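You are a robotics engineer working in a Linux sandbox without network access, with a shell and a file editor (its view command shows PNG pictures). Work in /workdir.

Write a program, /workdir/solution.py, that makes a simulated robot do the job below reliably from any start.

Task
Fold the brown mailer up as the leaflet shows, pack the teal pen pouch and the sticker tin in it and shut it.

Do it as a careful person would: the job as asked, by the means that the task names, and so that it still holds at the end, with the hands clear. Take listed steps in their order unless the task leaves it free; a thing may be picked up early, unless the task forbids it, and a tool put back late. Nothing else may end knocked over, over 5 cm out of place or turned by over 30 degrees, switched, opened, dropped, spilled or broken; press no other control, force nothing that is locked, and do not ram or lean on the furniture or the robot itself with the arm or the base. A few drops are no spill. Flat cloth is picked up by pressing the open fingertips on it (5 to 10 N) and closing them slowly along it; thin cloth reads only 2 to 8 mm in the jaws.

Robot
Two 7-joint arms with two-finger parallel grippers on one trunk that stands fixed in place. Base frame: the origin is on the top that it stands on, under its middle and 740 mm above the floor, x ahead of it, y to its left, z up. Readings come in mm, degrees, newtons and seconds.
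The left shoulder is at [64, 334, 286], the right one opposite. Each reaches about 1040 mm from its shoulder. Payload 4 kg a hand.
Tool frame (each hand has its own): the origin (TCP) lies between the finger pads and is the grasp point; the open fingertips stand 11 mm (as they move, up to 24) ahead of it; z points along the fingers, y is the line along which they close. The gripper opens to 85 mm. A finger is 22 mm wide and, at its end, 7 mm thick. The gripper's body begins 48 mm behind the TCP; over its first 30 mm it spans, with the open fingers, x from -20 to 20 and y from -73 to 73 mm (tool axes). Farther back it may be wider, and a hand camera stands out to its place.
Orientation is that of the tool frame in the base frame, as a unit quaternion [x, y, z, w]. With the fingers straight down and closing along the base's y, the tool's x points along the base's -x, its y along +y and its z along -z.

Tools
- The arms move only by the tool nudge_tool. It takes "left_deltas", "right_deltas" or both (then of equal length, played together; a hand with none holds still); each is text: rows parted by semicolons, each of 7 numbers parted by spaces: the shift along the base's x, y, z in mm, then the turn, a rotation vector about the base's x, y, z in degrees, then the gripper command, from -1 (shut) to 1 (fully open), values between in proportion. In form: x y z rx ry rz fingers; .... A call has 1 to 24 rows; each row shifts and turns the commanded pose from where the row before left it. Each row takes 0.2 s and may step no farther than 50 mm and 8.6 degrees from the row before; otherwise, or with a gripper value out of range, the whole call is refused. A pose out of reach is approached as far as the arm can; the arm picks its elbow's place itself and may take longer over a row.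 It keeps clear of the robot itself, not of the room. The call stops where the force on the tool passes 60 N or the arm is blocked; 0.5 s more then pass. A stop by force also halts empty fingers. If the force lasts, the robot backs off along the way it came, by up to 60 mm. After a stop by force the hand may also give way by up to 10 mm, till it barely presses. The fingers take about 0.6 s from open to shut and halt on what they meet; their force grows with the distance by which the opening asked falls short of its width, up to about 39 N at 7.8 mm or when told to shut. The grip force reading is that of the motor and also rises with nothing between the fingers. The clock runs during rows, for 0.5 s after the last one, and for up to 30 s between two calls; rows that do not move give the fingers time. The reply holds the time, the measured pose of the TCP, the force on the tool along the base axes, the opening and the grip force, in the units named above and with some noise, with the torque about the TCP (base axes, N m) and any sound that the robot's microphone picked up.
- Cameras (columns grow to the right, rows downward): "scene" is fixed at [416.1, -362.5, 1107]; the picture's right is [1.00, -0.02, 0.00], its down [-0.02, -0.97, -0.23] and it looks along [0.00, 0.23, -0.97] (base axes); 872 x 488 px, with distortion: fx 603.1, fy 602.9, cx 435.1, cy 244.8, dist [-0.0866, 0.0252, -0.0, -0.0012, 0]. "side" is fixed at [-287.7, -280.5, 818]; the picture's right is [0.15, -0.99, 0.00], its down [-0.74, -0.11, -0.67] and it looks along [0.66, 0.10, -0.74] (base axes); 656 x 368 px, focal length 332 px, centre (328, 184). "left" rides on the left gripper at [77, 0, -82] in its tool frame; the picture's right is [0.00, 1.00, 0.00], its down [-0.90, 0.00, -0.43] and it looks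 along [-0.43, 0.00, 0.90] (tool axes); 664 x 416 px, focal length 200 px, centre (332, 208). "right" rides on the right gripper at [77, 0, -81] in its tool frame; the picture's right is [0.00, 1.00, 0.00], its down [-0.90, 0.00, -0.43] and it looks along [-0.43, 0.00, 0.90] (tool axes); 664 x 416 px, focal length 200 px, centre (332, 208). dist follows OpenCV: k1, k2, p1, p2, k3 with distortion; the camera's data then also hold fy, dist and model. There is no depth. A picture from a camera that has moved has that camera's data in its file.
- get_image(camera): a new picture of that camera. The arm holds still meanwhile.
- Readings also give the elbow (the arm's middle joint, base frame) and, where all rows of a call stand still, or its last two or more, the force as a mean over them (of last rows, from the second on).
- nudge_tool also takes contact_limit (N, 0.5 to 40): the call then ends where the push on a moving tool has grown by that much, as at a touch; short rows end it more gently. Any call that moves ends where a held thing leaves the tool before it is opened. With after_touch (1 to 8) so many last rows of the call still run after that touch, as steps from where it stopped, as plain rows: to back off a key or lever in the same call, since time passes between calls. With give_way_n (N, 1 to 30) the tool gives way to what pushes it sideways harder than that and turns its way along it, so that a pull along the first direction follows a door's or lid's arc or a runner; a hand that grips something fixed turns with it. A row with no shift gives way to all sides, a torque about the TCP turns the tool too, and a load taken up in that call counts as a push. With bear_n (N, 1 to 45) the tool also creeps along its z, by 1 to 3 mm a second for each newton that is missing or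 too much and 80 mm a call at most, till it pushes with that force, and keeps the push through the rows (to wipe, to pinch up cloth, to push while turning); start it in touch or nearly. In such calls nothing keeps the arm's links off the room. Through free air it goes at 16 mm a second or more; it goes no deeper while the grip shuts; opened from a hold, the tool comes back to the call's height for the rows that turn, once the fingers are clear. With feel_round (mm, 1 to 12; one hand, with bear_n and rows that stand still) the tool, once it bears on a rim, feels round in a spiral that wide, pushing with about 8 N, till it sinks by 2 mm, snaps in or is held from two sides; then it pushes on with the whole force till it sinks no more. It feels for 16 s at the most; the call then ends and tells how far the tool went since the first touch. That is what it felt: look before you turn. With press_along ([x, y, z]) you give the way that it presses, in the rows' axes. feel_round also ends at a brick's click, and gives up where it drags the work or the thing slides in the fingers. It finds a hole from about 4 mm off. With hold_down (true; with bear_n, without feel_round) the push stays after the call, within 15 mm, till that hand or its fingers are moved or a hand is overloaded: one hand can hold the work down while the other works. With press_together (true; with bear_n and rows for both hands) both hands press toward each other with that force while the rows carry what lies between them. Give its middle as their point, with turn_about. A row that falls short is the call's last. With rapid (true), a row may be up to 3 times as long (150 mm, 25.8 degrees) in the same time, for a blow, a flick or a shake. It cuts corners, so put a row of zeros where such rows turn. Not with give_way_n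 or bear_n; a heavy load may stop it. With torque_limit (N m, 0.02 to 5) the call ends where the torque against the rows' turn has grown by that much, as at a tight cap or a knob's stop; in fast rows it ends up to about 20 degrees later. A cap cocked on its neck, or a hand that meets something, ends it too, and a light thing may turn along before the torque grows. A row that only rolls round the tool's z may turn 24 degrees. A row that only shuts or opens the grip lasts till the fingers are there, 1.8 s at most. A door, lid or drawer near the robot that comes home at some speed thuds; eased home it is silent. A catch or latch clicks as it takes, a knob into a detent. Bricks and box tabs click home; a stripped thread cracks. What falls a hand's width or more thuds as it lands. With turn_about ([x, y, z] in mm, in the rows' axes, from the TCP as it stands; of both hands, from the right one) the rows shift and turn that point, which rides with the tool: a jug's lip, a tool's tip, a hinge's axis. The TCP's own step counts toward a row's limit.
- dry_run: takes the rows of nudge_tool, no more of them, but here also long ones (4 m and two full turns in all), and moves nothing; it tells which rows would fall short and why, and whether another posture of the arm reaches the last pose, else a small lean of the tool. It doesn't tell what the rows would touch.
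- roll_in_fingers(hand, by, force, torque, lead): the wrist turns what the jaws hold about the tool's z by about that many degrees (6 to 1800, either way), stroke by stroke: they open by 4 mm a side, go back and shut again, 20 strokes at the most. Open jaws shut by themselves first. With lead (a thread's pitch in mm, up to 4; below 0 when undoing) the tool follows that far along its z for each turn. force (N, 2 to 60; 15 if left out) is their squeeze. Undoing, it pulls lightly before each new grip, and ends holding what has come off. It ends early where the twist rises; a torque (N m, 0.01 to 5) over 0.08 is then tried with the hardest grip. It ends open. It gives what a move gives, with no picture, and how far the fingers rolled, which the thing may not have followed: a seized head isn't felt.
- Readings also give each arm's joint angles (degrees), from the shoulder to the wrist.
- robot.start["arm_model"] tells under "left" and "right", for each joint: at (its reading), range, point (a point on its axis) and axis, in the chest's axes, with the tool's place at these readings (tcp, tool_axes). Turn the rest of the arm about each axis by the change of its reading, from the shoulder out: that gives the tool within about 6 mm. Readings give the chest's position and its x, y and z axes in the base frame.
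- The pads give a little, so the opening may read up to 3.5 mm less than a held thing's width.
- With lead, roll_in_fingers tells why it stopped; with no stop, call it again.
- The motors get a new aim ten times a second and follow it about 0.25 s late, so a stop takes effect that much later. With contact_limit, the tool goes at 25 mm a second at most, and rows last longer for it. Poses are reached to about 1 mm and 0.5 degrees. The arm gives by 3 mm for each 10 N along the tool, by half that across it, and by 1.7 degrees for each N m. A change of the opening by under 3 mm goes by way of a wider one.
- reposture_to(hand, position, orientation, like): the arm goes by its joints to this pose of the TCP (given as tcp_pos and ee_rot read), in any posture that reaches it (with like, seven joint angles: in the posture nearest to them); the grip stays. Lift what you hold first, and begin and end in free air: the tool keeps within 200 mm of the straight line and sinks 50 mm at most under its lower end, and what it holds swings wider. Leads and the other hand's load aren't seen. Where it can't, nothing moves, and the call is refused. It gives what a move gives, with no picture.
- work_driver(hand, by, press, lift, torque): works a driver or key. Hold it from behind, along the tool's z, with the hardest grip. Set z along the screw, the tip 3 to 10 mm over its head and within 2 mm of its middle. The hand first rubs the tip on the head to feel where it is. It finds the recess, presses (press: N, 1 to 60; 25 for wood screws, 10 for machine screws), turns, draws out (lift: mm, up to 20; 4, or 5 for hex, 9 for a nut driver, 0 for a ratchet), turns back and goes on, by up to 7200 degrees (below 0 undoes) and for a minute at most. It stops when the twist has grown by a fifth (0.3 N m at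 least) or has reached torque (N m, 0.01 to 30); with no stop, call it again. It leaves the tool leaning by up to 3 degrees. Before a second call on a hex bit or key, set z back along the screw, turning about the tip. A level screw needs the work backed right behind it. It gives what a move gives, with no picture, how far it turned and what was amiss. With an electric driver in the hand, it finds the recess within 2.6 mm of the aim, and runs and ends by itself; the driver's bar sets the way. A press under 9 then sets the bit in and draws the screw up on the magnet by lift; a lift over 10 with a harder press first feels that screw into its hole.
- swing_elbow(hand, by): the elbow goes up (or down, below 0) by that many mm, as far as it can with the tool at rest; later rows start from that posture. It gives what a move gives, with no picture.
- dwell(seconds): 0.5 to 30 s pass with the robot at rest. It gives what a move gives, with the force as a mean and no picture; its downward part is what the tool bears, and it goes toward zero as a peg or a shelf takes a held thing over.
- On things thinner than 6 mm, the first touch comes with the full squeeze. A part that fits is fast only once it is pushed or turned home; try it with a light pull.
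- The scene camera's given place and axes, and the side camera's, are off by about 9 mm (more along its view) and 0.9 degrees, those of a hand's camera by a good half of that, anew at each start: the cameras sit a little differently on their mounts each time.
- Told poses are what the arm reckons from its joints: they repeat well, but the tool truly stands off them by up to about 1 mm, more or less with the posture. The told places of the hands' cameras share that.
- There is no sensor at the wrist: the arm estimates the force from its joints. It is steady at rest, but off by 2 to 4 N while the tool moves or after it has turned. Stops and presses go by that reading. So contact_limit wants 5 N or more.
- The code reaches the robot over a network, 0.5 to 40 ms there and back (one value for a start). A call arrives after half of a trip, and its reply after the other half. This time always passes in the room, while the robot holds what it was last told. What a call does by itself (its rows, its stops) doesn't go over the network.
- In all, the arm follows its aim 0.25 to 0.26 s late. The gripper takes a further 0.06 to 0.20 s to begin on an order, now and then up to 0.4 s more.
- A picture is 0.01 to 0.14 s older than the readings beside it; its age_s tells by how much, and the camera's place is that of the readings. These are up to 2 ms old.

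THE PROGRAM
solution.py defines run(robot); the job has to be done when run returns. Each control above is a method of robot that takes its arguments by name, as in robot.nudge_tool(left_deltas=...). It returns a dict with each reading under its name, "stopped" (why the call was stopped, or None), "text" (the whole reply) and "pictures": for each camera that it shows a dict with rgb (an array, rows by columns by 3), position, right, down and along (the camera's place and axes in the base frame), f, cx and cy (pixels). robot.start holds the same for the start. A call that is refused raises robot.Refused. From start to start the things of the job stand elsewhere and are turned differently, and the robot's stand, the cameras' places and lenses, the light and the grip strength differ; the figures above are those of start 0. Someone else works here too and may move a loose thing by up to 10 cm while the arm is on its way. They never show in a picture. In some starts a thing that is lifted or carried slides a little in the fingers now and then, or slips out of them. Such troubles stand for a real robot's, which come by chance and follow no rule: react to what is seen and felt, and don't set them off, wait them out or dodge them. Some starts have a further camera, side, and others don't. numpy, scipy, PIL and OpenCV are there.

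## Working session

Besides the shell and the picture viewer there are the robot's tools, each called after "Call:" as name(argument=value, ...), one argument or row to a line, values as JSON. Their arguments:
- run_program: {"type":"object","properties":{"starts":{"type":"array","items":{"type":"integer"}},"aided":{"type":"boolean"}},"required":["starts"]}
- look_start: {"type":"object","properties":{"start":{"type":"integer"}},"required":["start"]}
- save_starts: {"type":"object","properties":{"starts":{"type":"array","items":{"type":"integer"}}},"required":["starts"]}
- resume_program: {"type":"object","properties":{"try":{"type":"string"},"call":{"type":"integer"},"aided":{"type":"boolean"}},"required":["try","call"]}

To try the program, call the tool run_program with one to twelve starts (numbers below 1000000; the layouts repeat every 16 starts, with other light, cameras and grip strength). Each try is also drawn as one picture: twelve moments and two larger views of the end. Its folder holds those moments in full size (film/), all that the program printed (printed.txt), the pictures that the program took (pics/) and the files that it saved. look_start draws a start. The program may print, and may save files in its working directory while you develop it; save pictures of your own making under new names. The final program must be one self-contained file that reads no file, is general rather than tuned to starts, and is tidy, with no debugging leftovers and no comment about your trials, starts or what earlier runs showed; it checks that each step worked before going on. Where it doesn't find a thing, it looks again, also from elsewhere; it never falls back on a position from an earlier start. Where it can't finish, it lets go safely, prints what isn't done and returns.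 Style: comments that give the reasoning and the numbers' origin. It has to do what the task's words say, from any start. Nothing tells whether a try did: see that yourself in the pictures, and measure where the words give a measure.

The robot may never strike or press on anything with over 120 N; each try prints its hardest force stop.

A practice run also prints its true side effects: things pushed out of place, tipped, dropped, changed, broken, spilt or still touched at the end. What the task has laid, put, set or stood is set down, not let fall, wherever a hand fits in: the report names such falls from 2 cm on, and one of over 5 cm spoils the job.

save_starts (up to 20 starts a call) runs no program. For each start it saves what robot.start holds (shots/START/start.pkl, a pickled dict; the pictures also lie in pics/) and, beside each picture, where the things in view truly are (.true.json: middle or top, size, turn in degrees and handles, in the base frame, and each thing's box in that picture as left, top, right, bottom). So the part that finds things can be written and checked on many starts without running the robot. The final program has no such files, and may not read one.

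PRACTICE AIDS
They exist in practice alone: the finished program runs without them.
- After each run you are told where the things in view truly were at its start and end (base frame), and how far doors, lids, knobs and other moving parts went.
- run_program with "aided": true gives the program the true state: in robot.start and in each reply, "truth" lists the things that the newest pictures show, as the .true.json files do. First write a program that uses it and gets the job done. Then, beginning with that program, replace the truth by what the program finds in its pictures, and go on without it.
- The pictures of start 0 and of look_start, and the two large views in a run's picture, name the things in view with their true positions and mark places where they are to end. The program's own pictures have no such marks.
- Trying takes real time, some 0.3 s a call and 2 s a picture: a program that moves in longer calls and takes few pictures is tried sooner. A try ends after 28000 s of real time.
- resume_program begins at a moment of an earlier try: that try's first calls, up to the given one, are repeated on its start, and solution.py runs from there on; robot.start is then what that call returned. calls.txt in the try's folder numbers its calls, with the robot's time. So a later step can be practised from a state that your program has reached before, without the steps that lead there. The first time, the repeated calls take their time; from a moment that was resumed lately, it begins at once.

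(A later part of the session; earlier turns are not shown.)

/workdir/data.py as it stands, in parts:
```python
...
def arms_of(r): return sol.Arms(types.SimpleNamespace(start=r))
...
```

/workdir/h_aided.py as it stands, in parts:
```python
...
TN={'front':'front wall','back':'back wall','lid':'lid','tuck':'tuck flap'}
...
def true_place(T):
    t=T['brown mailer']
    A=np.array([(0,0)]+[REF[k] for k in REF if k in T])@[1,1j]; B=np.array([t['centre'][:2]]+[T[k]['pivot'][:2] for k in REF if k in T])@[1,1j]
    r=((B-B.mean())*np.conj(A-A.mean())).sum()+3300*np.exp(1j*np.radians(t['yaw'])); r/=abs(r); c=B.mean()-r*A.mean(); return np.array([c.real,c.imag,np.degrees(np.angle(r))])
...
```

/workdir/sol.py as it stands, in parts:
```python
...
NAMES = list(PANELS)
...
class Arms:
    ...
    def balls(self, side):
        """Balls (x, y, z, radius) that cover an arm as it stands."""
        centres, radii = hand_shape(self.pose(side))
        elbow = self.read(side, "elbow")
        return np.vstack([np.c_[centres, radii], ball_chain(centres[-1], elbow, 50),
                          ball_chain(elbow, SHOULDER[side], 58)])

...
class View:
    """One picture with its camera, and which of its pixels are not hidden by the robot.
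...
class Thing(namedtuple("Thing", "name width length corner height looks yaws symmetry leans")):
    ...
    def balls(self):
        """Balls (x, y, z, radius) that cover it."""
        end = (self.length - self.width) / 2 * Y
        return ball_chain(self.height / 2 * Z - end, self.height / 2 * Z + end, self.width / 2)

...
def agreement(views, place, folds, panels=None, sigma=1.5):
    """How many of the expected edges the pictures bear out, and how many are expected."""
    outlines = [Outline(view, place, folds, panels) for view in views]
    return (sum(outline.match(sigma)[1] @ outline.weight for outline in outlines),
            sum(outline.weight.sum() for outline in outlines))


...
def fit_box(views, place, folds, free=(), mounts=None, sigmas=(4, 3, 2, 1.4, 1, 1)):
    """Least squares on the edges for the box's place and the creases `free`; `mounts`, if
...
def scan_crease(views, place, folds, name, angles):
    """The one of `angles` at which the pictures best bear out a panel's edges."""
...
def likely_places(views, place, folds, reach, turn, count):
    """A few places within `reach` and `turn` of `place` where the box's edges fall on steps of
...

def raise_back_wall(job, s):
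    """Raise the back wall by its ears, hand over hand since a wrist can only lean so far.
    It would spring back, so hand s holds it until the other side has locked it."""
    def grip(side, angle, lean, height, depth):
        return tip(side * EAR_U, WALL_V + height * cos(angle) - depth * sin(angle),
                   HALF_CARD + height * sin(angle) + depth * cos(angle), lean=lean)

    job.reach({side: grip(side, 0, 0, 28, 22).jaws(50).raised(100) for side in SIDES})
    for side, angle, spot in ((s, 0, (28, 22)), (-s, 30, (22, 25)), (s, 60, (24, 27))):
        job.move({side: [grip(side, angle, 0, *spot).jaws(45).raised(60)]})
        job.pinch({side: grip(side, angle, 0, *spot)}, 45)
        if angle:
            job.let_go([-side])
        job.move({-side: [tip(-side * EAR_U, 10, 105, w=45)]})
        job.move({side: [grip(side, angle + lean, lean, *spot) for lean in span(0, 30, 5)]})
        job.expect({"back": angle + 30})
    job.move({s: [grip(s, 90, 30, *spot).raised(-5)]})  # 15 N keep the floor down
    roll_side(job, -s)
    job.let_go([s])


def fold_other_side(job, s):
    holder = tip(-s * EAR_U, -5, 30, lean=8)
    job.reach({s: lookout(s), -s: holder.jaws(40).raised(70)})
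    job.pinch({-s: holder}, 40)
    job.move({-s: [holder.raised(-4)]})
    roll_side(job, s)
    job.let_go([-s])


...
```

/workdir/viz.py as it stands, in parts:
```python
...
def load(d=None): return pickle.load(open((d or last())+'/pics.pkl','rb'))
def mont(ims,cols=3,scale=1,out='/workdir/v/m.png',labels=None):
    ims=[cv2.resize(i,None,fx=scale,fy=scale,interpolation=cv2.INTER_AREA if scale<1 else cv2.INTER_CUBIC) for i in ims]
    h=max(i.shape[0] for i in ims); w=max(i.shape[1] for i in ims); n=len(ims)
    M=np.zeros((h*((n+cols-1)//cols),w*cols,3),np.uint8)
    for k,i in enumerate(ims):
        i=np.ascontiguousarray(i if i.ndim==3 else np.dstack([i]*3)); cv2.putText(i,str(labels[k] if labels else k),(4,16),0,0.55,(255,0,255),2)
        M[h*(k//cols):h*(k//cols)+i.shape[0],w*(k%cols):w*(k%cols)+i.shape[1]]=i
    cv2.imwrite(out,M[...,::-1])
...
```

```bash
cd /workdir && grep -h -A4 "^push .\[-\?2[34]" runs/01[6-9]*/printed.txt runs/02[0-4]*/printed.txt | cut -c1-130; grep -h "^sweep\|^d \|^down" runs/018*/printed.txt runs/021*/printed.txt| cut -c1-130;  ./lg 031 12 170 190 | cut -d' ' -f1,3- | sed 's/raise_back_wall//;s/roll_side//' | cut -c1-100;  ./lg 031 0 175 190 | cut -d' ' -f1,3- | sed 's/fold_other_side//;s/roll_side//' | cut -c1-100
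```

```text
push l[239.4  -0.1   0.8] F[12 -1  5] w0 m16 sw-21 335,-2,2 y90 t0 
30 l[214.8  -0.1  60. ] F[7 0 0] w0 m19 sw-23 rwt=30 riw=15 row=7 336,-2,2 y90 t0 
90 l[109.8   0.1  93.6] F[ 5 -1  0] w0 m30 sw-24 rwt=78 row=43
over l[41.3  0.5 55.5] F[-2  2 12] w0 m36 sw-26 rfe=116 rbe=131 rwt=49 riw=60 row=94
rel rfe=76 rbe=86 rwt=41 riw=27 row=44
--
push l[239.9  -0.5   1.1] F[11 -1  0] w0 m19 sw-0 
30 l[215.3   0.1  60.2] F[ 8 -2  0] w0 m23 sw-1 rwt=31 riw=15 row=6
90 l[110.1  -0.5  93.3] F[ 6 -3  1] w0 m34 sw0 rwt=79 row=41 350,-2,2 y91 t0 
over l[46.3 -0.2 50.8] F[ 3 -1  0] w0 m39 sw1 fw=81 row=15
rel bw=89 rwt=38 riw=2
--
push l[239.9  -0.1   0.9] F[11 -1  5] w0 m19 sw-0 
90 l[109.5   0.8  92.9] F[ 5 -3  0] w0 m34 sw-1 bw=90 rwt=80 riw=14 row=41
rel rwt=39 riw=2
sweep l[143.9  -3.6  79.2] F[ 6 -2  0] w50 m23 sw12 rwt=72 riw=9 row=46
sweep rwt=75 row=90 rbe=90
--
push r[-239.7    0.2    0.7] F[-6 -2  0] w0 m21 sw-1 bw=82
90 r[-109.3    1.1   93. ] F[ 1 -2  1] w0 m34 sw-2 low=13 liw=2 lwt=35 349,-1,2 y91 t0 
rel 
sweep r[-143.5   -3.9   79.9] F[-2 -1  1] w50 m24 sw-15 low=47 liw=10 lwt=71 349,-2,2 y91 t0 
sweep rwt=72 lbe=91 low=90 lwt=73
--
push r[-239.5    0.2    0.2] F[-8 -2  4] w0 m20 sw-1 bw=85 348,0,2 y91 t0 
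90 r[-109.1    0.2   93. ] F[-1 -2  0] w0 m34 sw-1 lwt=79 liw=15 low=41 348,1,2 y91 t0 
rel lwt=38 liw=2 low=15
sweep lwt=76 liw=10 low=90 lbe=89 348,0,2 y91 t0 
down lwt=95 liw=37
sweep l[87.9 -4.8 73.5] F[ 5 -1  0] w61 m29 sw8 row=12
d l[87.7 -4.9 54.5] F[ 3 -2  0] w61 m28 sw9 
down l[79.4 -5.1 29.5] F[ 3 -3  0] w44 m28 sw9 rfe=84
sweep l[143.9  -3.6  79.2] F[ 6 -2  0] w50 m23 sw12 rwt=72 riw=9 row=46
sweep rwt=75 row=90 rbe=90
down rwt=99 riw=32
170  l[95 11 96] F[-2 -1 -1] w45 r*[-95 28 28] F[-0 0 34] w3
171 go>travel l*[249 1 99] F[-1 -0 -2] w0 r[-95 27 25] F[-0 -2 29] w3
LOOK [340.2   4.1  91.8] d [16.9  0.8  0.7] tilt 0 back=91 be-=89
175 >lift_flap l*[249 -1 0] F[-1 -0 5] w0 r[-95 45 25] F[0 -2 29] w3
176 >lift_flap l*[240 -1 0] F[4 -1 6] w0 r[-95 45 25] F[0 -2 30] w3
177 > l*[110 0 93] F[-0 -1 -0] w0 r[-95 45 25] F[0 -2 29] w3
178 > l*[247 -5 102] F[-2 -1 -1] w50 r[-95 45 25] F[-0 -2 30] w3
179 > l*[247 -4 44] F[-2 -1 -1] w50 r[-95 45 25] F[-0 -2 30] w3
180 > l*[81 -4 64] F[-1 -1 -0] w50 r[-95 45 25] F[-0 -1 28] w3
181 > l*[78 -6 32] F[-2 -1 1] w49 r[-95 45 25] F[1 -1 28] w3
182 > l*[95 -5 14] F[-3 0 6] w9 r[-95 45 25] F[1 -2 27] w3
183 > l*[95 -5 14] F[-3 -0 -2] w9 r[-95 45 25] F[1 -2 27] w3
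184 > l*[96 -6 11] F[-3 -1 -2] w36 r[-95 45 25] F[1 -2 26] w3
185 > l*[97 -6 77] F[-1 1 -1] w36 r[-94 45 24] F[2 -2 26] w3
186 >press l*[94 -5 77] F[-1 -1 -2] w0 r[-94 45 24] F[2 -2 26] w3
187 >press l*[94 -6 59] F[-1 -1 4] w0 r[-94 45 24] F[2 -2 26] w3
188 > l*[94 -5 109] F[-2 -1 -1] w0 r[-94 45 24] F[2 -2 26] w3
189 >let_go l[94 -5 108] F[-1 -1 -1] w0 r*[-95 44 25] F[3 -1 3] w27
190 >let_go l[94 -5 109] F[-1 -1 -1] w0 r*[-95 11 76] F[4 -3 0] w27
LOOK [340.6   5.4  91.5] d [ 0.4  1.3 -0.3] tilt 18 back=44 fe+=87 o+=39 t+=49 i+=61 be-=86
===== the back wall
Traceback recent call last):
 File "solution.py", line 1675, in run
   try: job.work(); print('DONE',job.arms.reply['clock'])
        ~~~~~~~~^^
 File "solution.py", line 1595, in work
   stage.work(self, self.prepare())
                    ~~~~~~~~~~~~^^
 File "solution.py", line 1666, in prepare
   if self.tries.count(st.name)>2: raise SystemError('third try')
                                   ^^^^^^^^^^^^^^^^^^^^^^^^^^^^^^
SystemError: try

175 >lift_flap l*[248 -1 1] F[-1 1 0] w0 r[-95 -4 30] F[-2 2 15] w10
176 >lift_flap l*[240 -1 0] F[4 -0 1] w0 r[-95 -4 30] F[-3 3 16] w10
177 > l*[109 0 94] F[-1 -1 -3] w0 r[-95 -4 30] F[-3 3 13] w10
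178 > l*[246 -3 104] F[-2 -0 -2] w51 r[-95 -4 30] F[-3 2 14] w10
179 > l*[246 -4 46] F[-4 -2 -4] w51 r[-95 -4 30] F[-2 2 14] w10
180 > l*[80 -4 65] F[-2 -3 -3] w51 r[-95 -4 30] F[-4 5 16] w10
181 > l*[78 -5 32] F[-2 -0 -4] w48 r[-95 -4 30] F[-2 4 14] w10
182 > l*[96 -6 12] F[-3 -1 -4] w3 r[-95 -4 30] F[-0 2 11] w10
183 > l*[96 -6 12] F[-2 -1 -3] w8 r[-95 -4 30] F[-2 4 13] w10
184 > l*[96 -5 11] F[-2 -0 -3] w36 r[-95 -4 30] F[-3 3 15] w10
185 > l*[95 -5 78] F[-2 0 -2] w36 r[-95 -4 30] F[-2 4 14] w10
186 >press l*[94 -5 78] F[-1 1 -2] w0 r[-95 -4 30] F[-1 4 15] w10
187 >press l*[94 -5 58] F[-1 -1 -3] w0 r[-95 -4 30] F[-1 3 15] w10
188 > l*[94 -6 110] F[-1 -1 -3] w0 r[-95 -4 30] F[-0 2 12] w10
189 >let_go l[94 -5 110] F[-1 -1 -3] w0 r*[-95 -4 31] F[-1 1 4] w33
190 >let_go l[94 -5 110] F[-1 -1 -3] w0 r*[-95 -14 97] F[-2 2 4] w33
LOOK [ 424.4 -242.7  100.9] d [-0.6  0.2 -0.3] tilt 0 o+=6 t+=90 i+=90
===== the pen pouch
PLAN 324 -160  100] +1 -1 -1 -1
```

```bash
cd /workdir && ./lg 031 4 243 282 | grep -v "^[A-Z=]" | sed -E 's/^([0-9]+) [0-9]+s [^ ]* l.*( r\*?\[.*)/\1\2/' | paste - - ; ./lg 031 0 215 232 | grep -v "^[A-Z=]" | sed -E 's/^([0-9]+) [0-9]+s [^ ]*( l.*) r\*?\[.*/\1\2/' | paste - -; cat >> data.py <<'E'
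def load_look(run,start,k):
    d=glob.glob(f'/workdir/runs/*{run}_start{start}')[0]; L=pickle.load(open(f'{d}/look{k:02d}.pkl','rb')); a=arms_of(L['reply']); balls=np.vstack([sol.TRUNK,a.balls(1),a.balls(-1)]); V=[]
    for i,c in enumerate(sol.CAMERAS):
        p=dict(L['pictures'][c]); p['rgb']=cv2.imdecode(p['rgb'],1); v=sol.View(c,p,balls,L['colours'].get(c)); v.rgb=p['rgb']; v.error=L['errors'].reshape(-1,6)[i]; V.append(v)
    L['views']=V; L['arms']=a; return L
E
python3 - <<'E'
from data import *
ims=[load_look(31,4,27)['views'][2],load_look(31,4,31)['views'][2],load_look(31,0,26)['views'][1],load_look(31,0,30)['views'][2]]
viz.mont([np.where((v.free<.5)[...,None],v.rgb//2+np.uint8([0,0,70]),v.rgb) for v in ims],2,0.8)
E
```

```text
243 r*[-364 89 85] F[1 -2 -2] w72	247 r*[-366 90 14] F[3 -1 -2] w72
248 r*[-366 91 10] F[2 -2 -3] w52	249 r*[-365 91 25] F[-1 -1 -3] w52
250 r*[0 -23 127] F[2 -0 -1] w52	251 r*[-1 -23 93] F[1 0 -2] w52
255 r*[-0 2 13] F[-1 -2 4] w52	256 r*[0 2 13] F[-1 -1 -0] w58
257 r*[-0 -24 100] F[1 -2 -3] w58	261 r*[-140 -10 131] F[0 -3 -1] w0
262 r[-140 -10 130] F[-0 -2 -1] w0	266 r[-136 -14 130] F[1 -2 -2] w0
267 r*[293 172 84] F[1 0 -1] w70	271 r*[291 175 14] F[-0 -0 -1] w70
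272 r*[293 176 10] F[0 -1 -3] w50	273 r*[293 176 25] F[1 -1 -3] w50
274 r*[0 -23 95] F[0 -1 -1] w50	278 r*[0 2 35] F[2 -2 1] w50
279 r*[0 1 36] F[2 -2 0] w58	280 r*[0 -24 102] F[0 -1 -1] w58
217 l*[95 292 15] F[-4 -0 -3] w72	218 l*[96 294 10] F[-4 -1 -3] w52
219 l*[95 294 25] F[-2 -0 -4] w52	220 l*[1 -23 222] F[-2 -1 -4] w52
221 l*[-0 -23 96] F[-1 -1 -3] w52	225 l*[-0 1 14] F[-3 -2 -1] w52
226 l*[-1 2 15] F[-3 -2 -3] w60	227 l*[-1 -23 101] F[-3 1 -3] w60
231 l*[139 -10 130] F[-2 1 -3] w0	232 l[139 -10 130] F[-3 1 -3] w0
```

View /workdir/v/m.png

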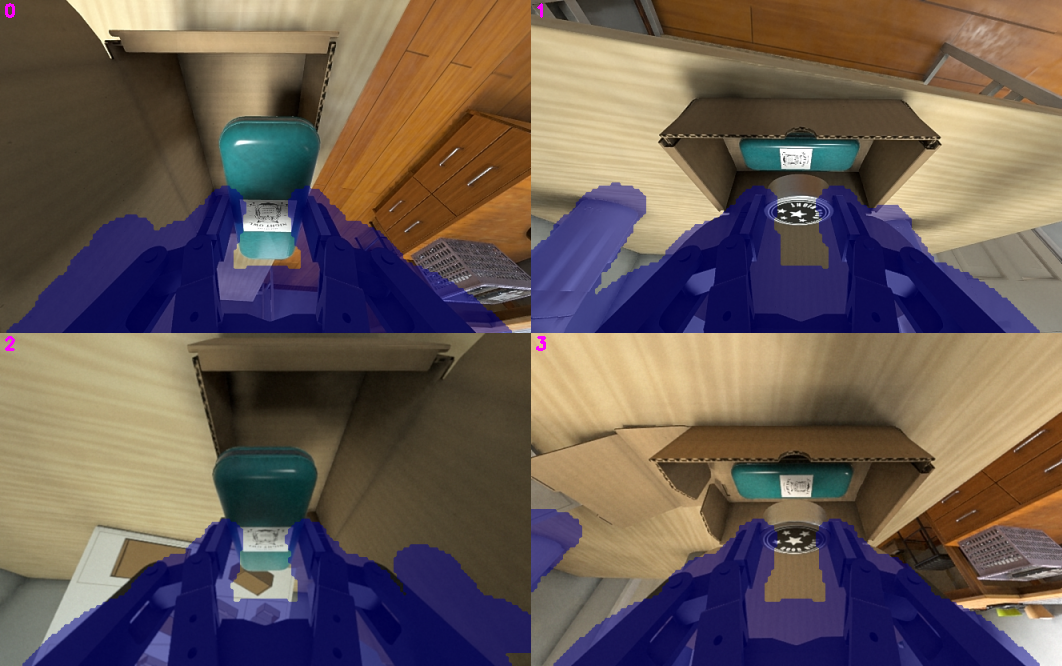

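```bash
cd /workdir
cat >> data.py <<'E'
def true_state(L):
    import solution as S
    T=L['T']; f={k:T[n]['now'] for k,n in S.TN.items() if n in T}
    return (S.true_place(T) if 'brown mailer' in T else None),f,T.get('brown mailer',{}).get('tilt')
def n_looks(run,start): return len(glob.glob(f'/workdir/runs/*{run}_start{start}/look*.pkl'))
def short(n): return n if isinstance(n,str) else ''.join(w[0] for w in n[0].split())+'+-'[n[1]<0]
E
cat > t1.py <<'E'
from data import *
from sol import *
import sys,time
run,start=int(sys.argv[1]),int(sys.argv[2])
for k in range(2,n_looks(run,start)+1):
    L=load_look(run,start,k); tp,tf,tilt=true_state(L)
    if 'measure' not in L['by'] or tilt: continue
    V=L['views']; f0=L['folds']; t=time.time(); free=[n for n in NAMES if abs(f0[n])>4]
    p,f=fit_box(V,L['place'],f0,free,None,(8,6,4,3,2,1.4,1,1)); a=[agreement([v],p,f) for v in V]
    print(k,L['stage'][-12:],L['by'][:5],'prior',L['place']-tp,'err',p-tp,' '.join('%d/%d'%x for x in a),' '.join('%s%+.0f'%(short(n),f[n]-tf[n]) for n in tf if abs(f[n]-tf[n])>3))
print(time.time()-t)
E
python3 t1.py 31 4 > /tmp/a & python3 t1.py 31 0 >/tmp/b; wait; cat /tmp/a; head -18 /tmp/b
```

```text
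2 e front wall slide prior [0.6 1.1 0. ] err [-0.2 -0.1 -0.3] 154/228 79/133 96/130 
3 e front wall prepa prior [ 1.6  0.4 -0.3] err [-0.1  0.3 -0.3] 187/266 105/154 117/155 
4 e front wall fold_ prior [0. 0. 0.] err [-1.   0.1 -0.1] 114/176 123/162 93/147 
5 e front wall run>w prior [ 0.8 -0.4  0.1] err [-0.5  0.  -0.1] 126/202 108/131 106/161 
6 eft back ear fold_ prior [-0.  -0.1 -0. ] err [-0.6 -0.5 -0.3] 155/230 103/151 135/172 
7 eft back ear run>w prior [ 0.5 -0.3 -0.4] err [-0.5 -0.8 -0.5] 150/221 109/165 137/172 
8 ght back ear fold_ prior [0. 0. 0.] err [ 0.8 -0.1 -0.2] 133/199 117/171 97/148 
9 ght back ear run>w prior [-0.   0.3  0.2] err [-0.6 -0.1 -0.5] 125/182 109/174 115/160 
10 e front ears fold_ prior [-0.1  0.1  0.1] err [ 0.7  1.2 -0.1] 134/169 99/141 99/139 
11 e front ears run>w prior [ 0.8  1.  -0.5] err [-1.2 -0.7 -0.2] 87/130 154/234 182/232 
12 he back wall slide prior [0. 0. 0.] err [ 0.8 -0.3 -0.1] 112/152 128/195 153/201 fe++3
13 he back wall prepa prior [0.2 0.8 0. ] err [ 0.3 -0.  -0.1] 114/147 165/230 176/223 
14 he back wall raise prior [-0.1 -0.1 -0. ] err [-1.2 -0.3 -0.1] 139/182 179/245 188/241 
15 he back wall roll_ prior [-2.5 -1.2 -0.2] err [-1.9  1.4  0.3] 175/227 48/76 24/32 
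18 he back wall roll_ prior [-17.2   0.2  -0.2] err [-4.7  0.1 -1.5] 129/205 25/32 7/59 front+7 be--5
19 he back wall run>w prior [-0.4  0.1  0.3] err [-2.1 -1.   0. ] 83/140 116/182 127/203 fe++5 be++4 t++4 be-+5
20 e right side slide prior [ 0.1 -0.2  0. ] err [ 0.   1.4 -0.3] 60/68 128/182 105/124 fe++5
21 e right side prepa prior [-0.6  0.6 -0.3] err [-0.5  1.5 -0.2] 43/65 150/220 99/120 fe++7
22 e right side fold_ prior [-0.1  0.1 -0.1] err [-0.9 -0.9 -0.2] 91/137 152/218 193/275 fe++6 be++4 t++9 i+-7
23 e right side roll_ prior [-0.6  0.2 -0.2] err [-2.3  0.5  0.2] 140/194 72/115 24/30 fe+-5 t+-6 i+-6
24 e right side run>w prior [-0.7  0.4 -0.1] err [-1.7 -1.9 -0. ] 70/99 149/238 144/225 fe++5 be++3 t++11 i+-8 fe-+6 be-+5
25 he pen pouch pack_ prior [0. 0. 0.] err [-1.3 -0.3 -0.3] 142/194 167/253 158/223 fe+-6 be++9 t++11 i+-9 fe-+7 be--6 t-+7 i--4
28 he pen pouch run>w prior [-23.2  -4.9  -0. ] err [-30.8  -3.3   1. ] 40/79 72/201 2/159 front-10 fe++4 be+-11 t++6 i++6 fe--13 o--10 i-+4
29  sticker tin pack_ prior [-2.1  3.9  2.3] err [-1.4  1.5  0.1] 148/191 165/276 155/226 fe+-5 be+-6 fe-+10 be-+4 t-+8
32  sticker tin run>w prior [ 0.1  0.1 -0.1] err [-1.6 -0.7 -0.3] 80/117 141/206 132/202 fe+-11 t++7 i+-6 fe-+10 t-+7 i--5
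33 he tuck flap creas prior [ 0.1 -0.1  0.1] err [-1.1 -0.6 -0.1] 125/184 157/250 206/251 fe++5 be++6 t++3 t--3
34 he tuck flap run>w prior [0.1 0.8 0.2] err [-1.9  0.2 -0.4] 74/93 144/242 144/213 fe++8 be+-3
35 the wings in fold_ prior [-0.   0.3 -0. ] err [-1.3 -0.2 -0.4] 171/216 148/212 154/221 be+-7 be--7 t-+4
36 the wings in run>w prior [-7.2 -2.4  2.4] err [-1.6 -0.5 -0.3] 74/98 78/122 150/202 be++10 i+-3 fe--5
37 shut the lid shut_ prior [0. 0. 0.] err [-0.4  1.6 -0.4] 101/137 96/143 64/96 front+3 fe+-5 be--9
38 shut the lid run>w prior [-11.4  -1.2   0.2] err [-2.   1.5 -0.1] 58/78 116/186 43/70 front+10 tuck+7 t+-4 i+-5 fe--6 be--6
0.42691946029663086
2 e front wall slide prior [-0.9 -0.2 -0.2] err [-0.1  0.5 -0. ] 115/175 36/66 100/137 
3 e front wall prepa prior [ 0.  -1.8 -0.1] err [-1.5  0.7  0.1] 118/207 42/68 90/144 
4 e front wall fold_ prior [0. 0. 0.] err [-1.1 -0.2 -0.1] 109/163 97/154 100/154 
5 e front wall run>w prior [2.2 1.8 0.1] err [-2.   0.5  0.1] 87/151 88/170 74/139 front+66 fe+-8 fe--3
6 e front wall fold_ prior [0. 0. 0.] err [-1.8  0.   0.1] 103/161 107/153 105/142 
7 e front wall run>w prior [ 1.   0.4 -0.1] err [-1.1 -0.4 -0. ] 109/151 111/166 97/130 
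8 eft back ear fold_ prior [-0.1  0.   0. ] err [-1.2 -0.6 -0.1] 152/197 106/154 113/173 
9 eft back ear run>w prior [0. 0. 0.] err [-1.  -0.4 -0.1] 139/184 123/165 109/173 
10 ght back ear fold_ prior [0. 0. 0.] err [-0.7 -0.3 -0. ] 125/165 118/168 108/152 
11 ght back ear run>w prior [-0.5  0.1  0.2] err [-0.7 -0.4  0.1] 126/158 113/165 121/165 
12 e front ears slide prior [ 0.  -0.1 -0.1] err [-0.7  0.6  0.1] 98/116 141/208 122/165 
13 e front ears prepa prior [0. 0. 0.] err [-0.9  0.8  0. ] 99/127 145/197 122/182 
14 e front ears fold_ prior [0. 0. 0.] err [-0.5  0.6  0.2] 85/104 100/139 98/135 
15 e front ears run>w prior [-1.8  1.4 -0.7] err [-1.9  0.2 -0. ] 77/102 161/239 152/224 be--3
16 he back wall raise prior [-0.1 -0.   0. ] err [-1.1 -0.1 -0. ] 124/156 174/243 161/231 fe--4
17 he back wall roll_ prior [-1.8  0.   0.2] err [-2.5  1.4  0.1] 77/108 60/86 27/32 be+-6
18 he back wall run>w prior [-0.6  0.9 -0.4] err [-2.5  0.3  0.1] 48/76 164/254 132/197 t--6 i-+8
19 he left side fold_ prior [-0.  0.  0.] err [-1.5  0.1 -0.1] 59/86 200/295 149/214 fe-+5 t-+8 i--4
```

```bash
cd /workdir && cat >> src/45_track.py <<'E'
def track_box(views, place, folds, free, unsure, reach):
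    """The box's place and creases, and the share of its edges that the pictures bear out (0.6 to
    0.8 if right, under 0.4 by chance). `free` creases are near their given angles, `unsure`
    ones may be anywhere. If the box is not at `place` it is sought within `reach`."""
    def fitted(start, folds):
        state = fit_box(views, start, folds, free, sigmas=(7, 5, 3.5, 2.5, 1.7, 1.2, 1))
        found, expected = agreement(views, *state)
        return *state, found / (expected + 20)

    best = fitted(place, folds)
    if best[2] < 0.53:
        best = max(best, *(fitted(start, folds) for start in likely_places(views, place, folds, reach, 32, 4)),
                   key=lambda state: state[2])
    place, folds, _ = best
    for name in unsure:
        folds[name] = scan_crease(views, place, folds, name, np.arange(-18, 121, 3))
    return fitted(place, folds) if unsure else best


E
./mk h_aided.py; cat > t1.py <<'E'
from data import *
from sol import *
import sys,time
run,start=int(sys.argv[1]),int(sys.argv[2]); rng=np.random.default_rng(0)
for k in range(2,int(sys.argv[3])+1):
    L=load_look(run,start,k); tp,tf,tilt=true_state(L)
    if 'measure' not in L['by'] or tilt: continue
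    V=L['views']; f0=L['folds']; t=time.time(); free=[n for n in NAMES if abs(f0[n])>4 and (isinstance(n,str) or f0['top',n[1]]<80)]
    d=rng.uniform(-1,1,3)*(80,80,20)*rng.choice([.2,1]); p,f,r=track_box(V,tp+d,f0,free,[n for n in free],112)
    print(k,L['stage'][-10:],L['by'][:4],d.astype(int),p-tp,'%.2f'%r,' '.join('%s%+.0f'%(short(n),f[n]-tf[n]) for n in tf if abs(f[n]-tf[n])>4),'%.0fs'%(time.time()-t))
E
python3 t1.py 31 4 38 > /tmp/a & python3 t1.py 31 0 20 >/tmp/b; wait; paste /tmp/a /tmp/b | expand -t 75
```

```text
2 front wall slid [ 4 -7 -3] [-0.2 -0.2 -0.3] 0.65  0s                     2 front wall slid [ 4 -7 -3] [0.1 0.2 0. ] 0.63  0s
3 front wall prep [10 13  0] [-0.1  0.4 -0.3] 0.69  0s                     3 front wall prep [10 13  0] [-1.5  0.7  0.1] 0.57  0s
4 front wall fold [7 1 3] [-0.6  0.1 -0.1] 0.65  0s                        4 front wall fold [7 1 3] [-1.1 -0.2 -0.1] 0.62  0s
5 front wall run> [-79  57 -18] [-0.5  0.1 -0.1] 0.66  5s                  5 front wall run> [-79  57 -18] [-1.7 -0.2  0. ] 0.66  4s
6 t back ear fold [  7 -10   2] [-0.3 -0.3 -0.2] 0.68  2s                  6 front wall fold [  7 -10   2] [-1.8  0.   0.1] 0.66  1s
7 t back ear run> [-32 -12 -18] [-0.4 -0.8 -0.5] 0.69 be++14 8s            7 front wall run> [-32 -12 -18] [-1.2 -0.4 -0. ] 0.67  6s
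8 t back ear fold [-12   5   1] [ 0.8 -0.1 -0.2] 0.65  2s                  8 t back ear fold [-12   5   1] [-1.2 -0.6 -0.1] 0.68  2s
9 t back ear run> [-18  79  19] [-0.5 -0.1 -0.5] 0.65  7s                  9 t back ear run> [-18  79  19] [-0.9 -0.6 -0.1] 0.68  8s
10 front ears fold [29 24  7] [ 0.7  1.2 -0.1] 0.71  8s                    10 t back ear fold [29 24  7] [-0.6 -0.4 -0.1] 0.70  7s
11 front ears run> [-11   7   0] [-1.2 -0.7 -0.1] 0.69  3s                 11 t back ear run> [-11   7   0] [-0.7 -0.4  0.1] 0.71  3s
12  back wall slid [-6  0  3] [ 1. -0.  0.] 0.68  3s                       12 front ears slid [-6  0  3] [-0.7  0.6  0.1] 0.71  3s
13  back wall prep [-22  11  -7] [ 0.3 -0.  -0.1] 0.73  8s                 13 front ears prep [-22  11  -7] [-0.9  0.8  0. ] 0.70  7s
14  back wall rais [ 3 -5  0] [-1.2 -0.4 -0.1] 0.74  2s                    14 front ears fold [ 3 -5  0] [-0.4  0.5  0.1] 0.72  2s
15  back wall roll [-43  19 -16] [-1.9  0.6  0.2] 0.70 fe++22 6s           15 front ears run> [-43  19 -16] [-1.8  0.2 -0. ] 0.67  6s
18  back wall roll [ 53  45 -10] [-1.5 -1.  -0.4] 0.71  6s                 16  back wall rais [ 53  45 -10] [-1.1 -0.1 -0. ] 0.71  6s
19  back wall run> [-70 -26 -13] [-2.1 -0.1 -0.2] 0.65  8s                 17  back wall roll [-70 -26 -13] [-2.4  1.2  0.1] 0.67 be+-4 5s
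20 right side slid [ -7  47 -10] [ 0.1  1.6 -0.3] 0.73  5s                 18  back wall run> [ -7  47 -10] [-2.2  0.3  0.2] 0.60  7s
21 right side prep [-3 -9 -3] [-0.5  1.7 -0.2] 0.67  2s                    19  left side fold [-3 -9 -3] [-1.5 -1.4 -0.3] 0.64  2s
22 right side fold [ 12 -32   6] [-1.1 -0.1 -0.2] 0.68  8s                 20  left side roll [ 12 -32   6] [-1.  -1.6 -0.3] 0.62  4s
23 right side roll [14 -4 -3] [-2.  -0.6  0. ] 0.64  5s                    
24 right side run> [ 4 13  0] [-1.6 -1.5 -0.4] 0.60  7s                    
25  pen pouch pack [  0 -11   4] [-1.1 -0.9 -0.3] 0.64  2s                 
28  pen pouch run> [79 71 -1] [27.4  4.2 -8.9] 0.21 front-10 back-65 6s    
29 ticker tin pack [ 0  4 11] [-0.9 -0.9 -0.2] 0.64  8s                    
32 ticker tin run> [-13  37   8] [-1.6 -1.2 -0.4] 0.64  7s                 
33  tuck flap crea [-61  36  17] [-1.1 -0.6 -0.1] 0.68  7s                 
34  tuck flap run> [ 14 -15   2] [-1.8 -0.3 -0.3] 0.61  8s                 
35 e wings in fold [ 73 -56  18] [-1.3 -0.6 -0.3] 0.67  8s                 
36 e wings in run> [12 10  0] [-1.7 -0.5 -0.1] 0.68  7s                    
37 ut the lid shut [ 9 13 -1] [-0.2  0.8 -0.5] 0.63 front-25 tuck-9 7s     
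38 ut the lid run> [ 6 -9 17] [-0.4  0.3 -0.4] 0.61 tuck-9 7s              
```

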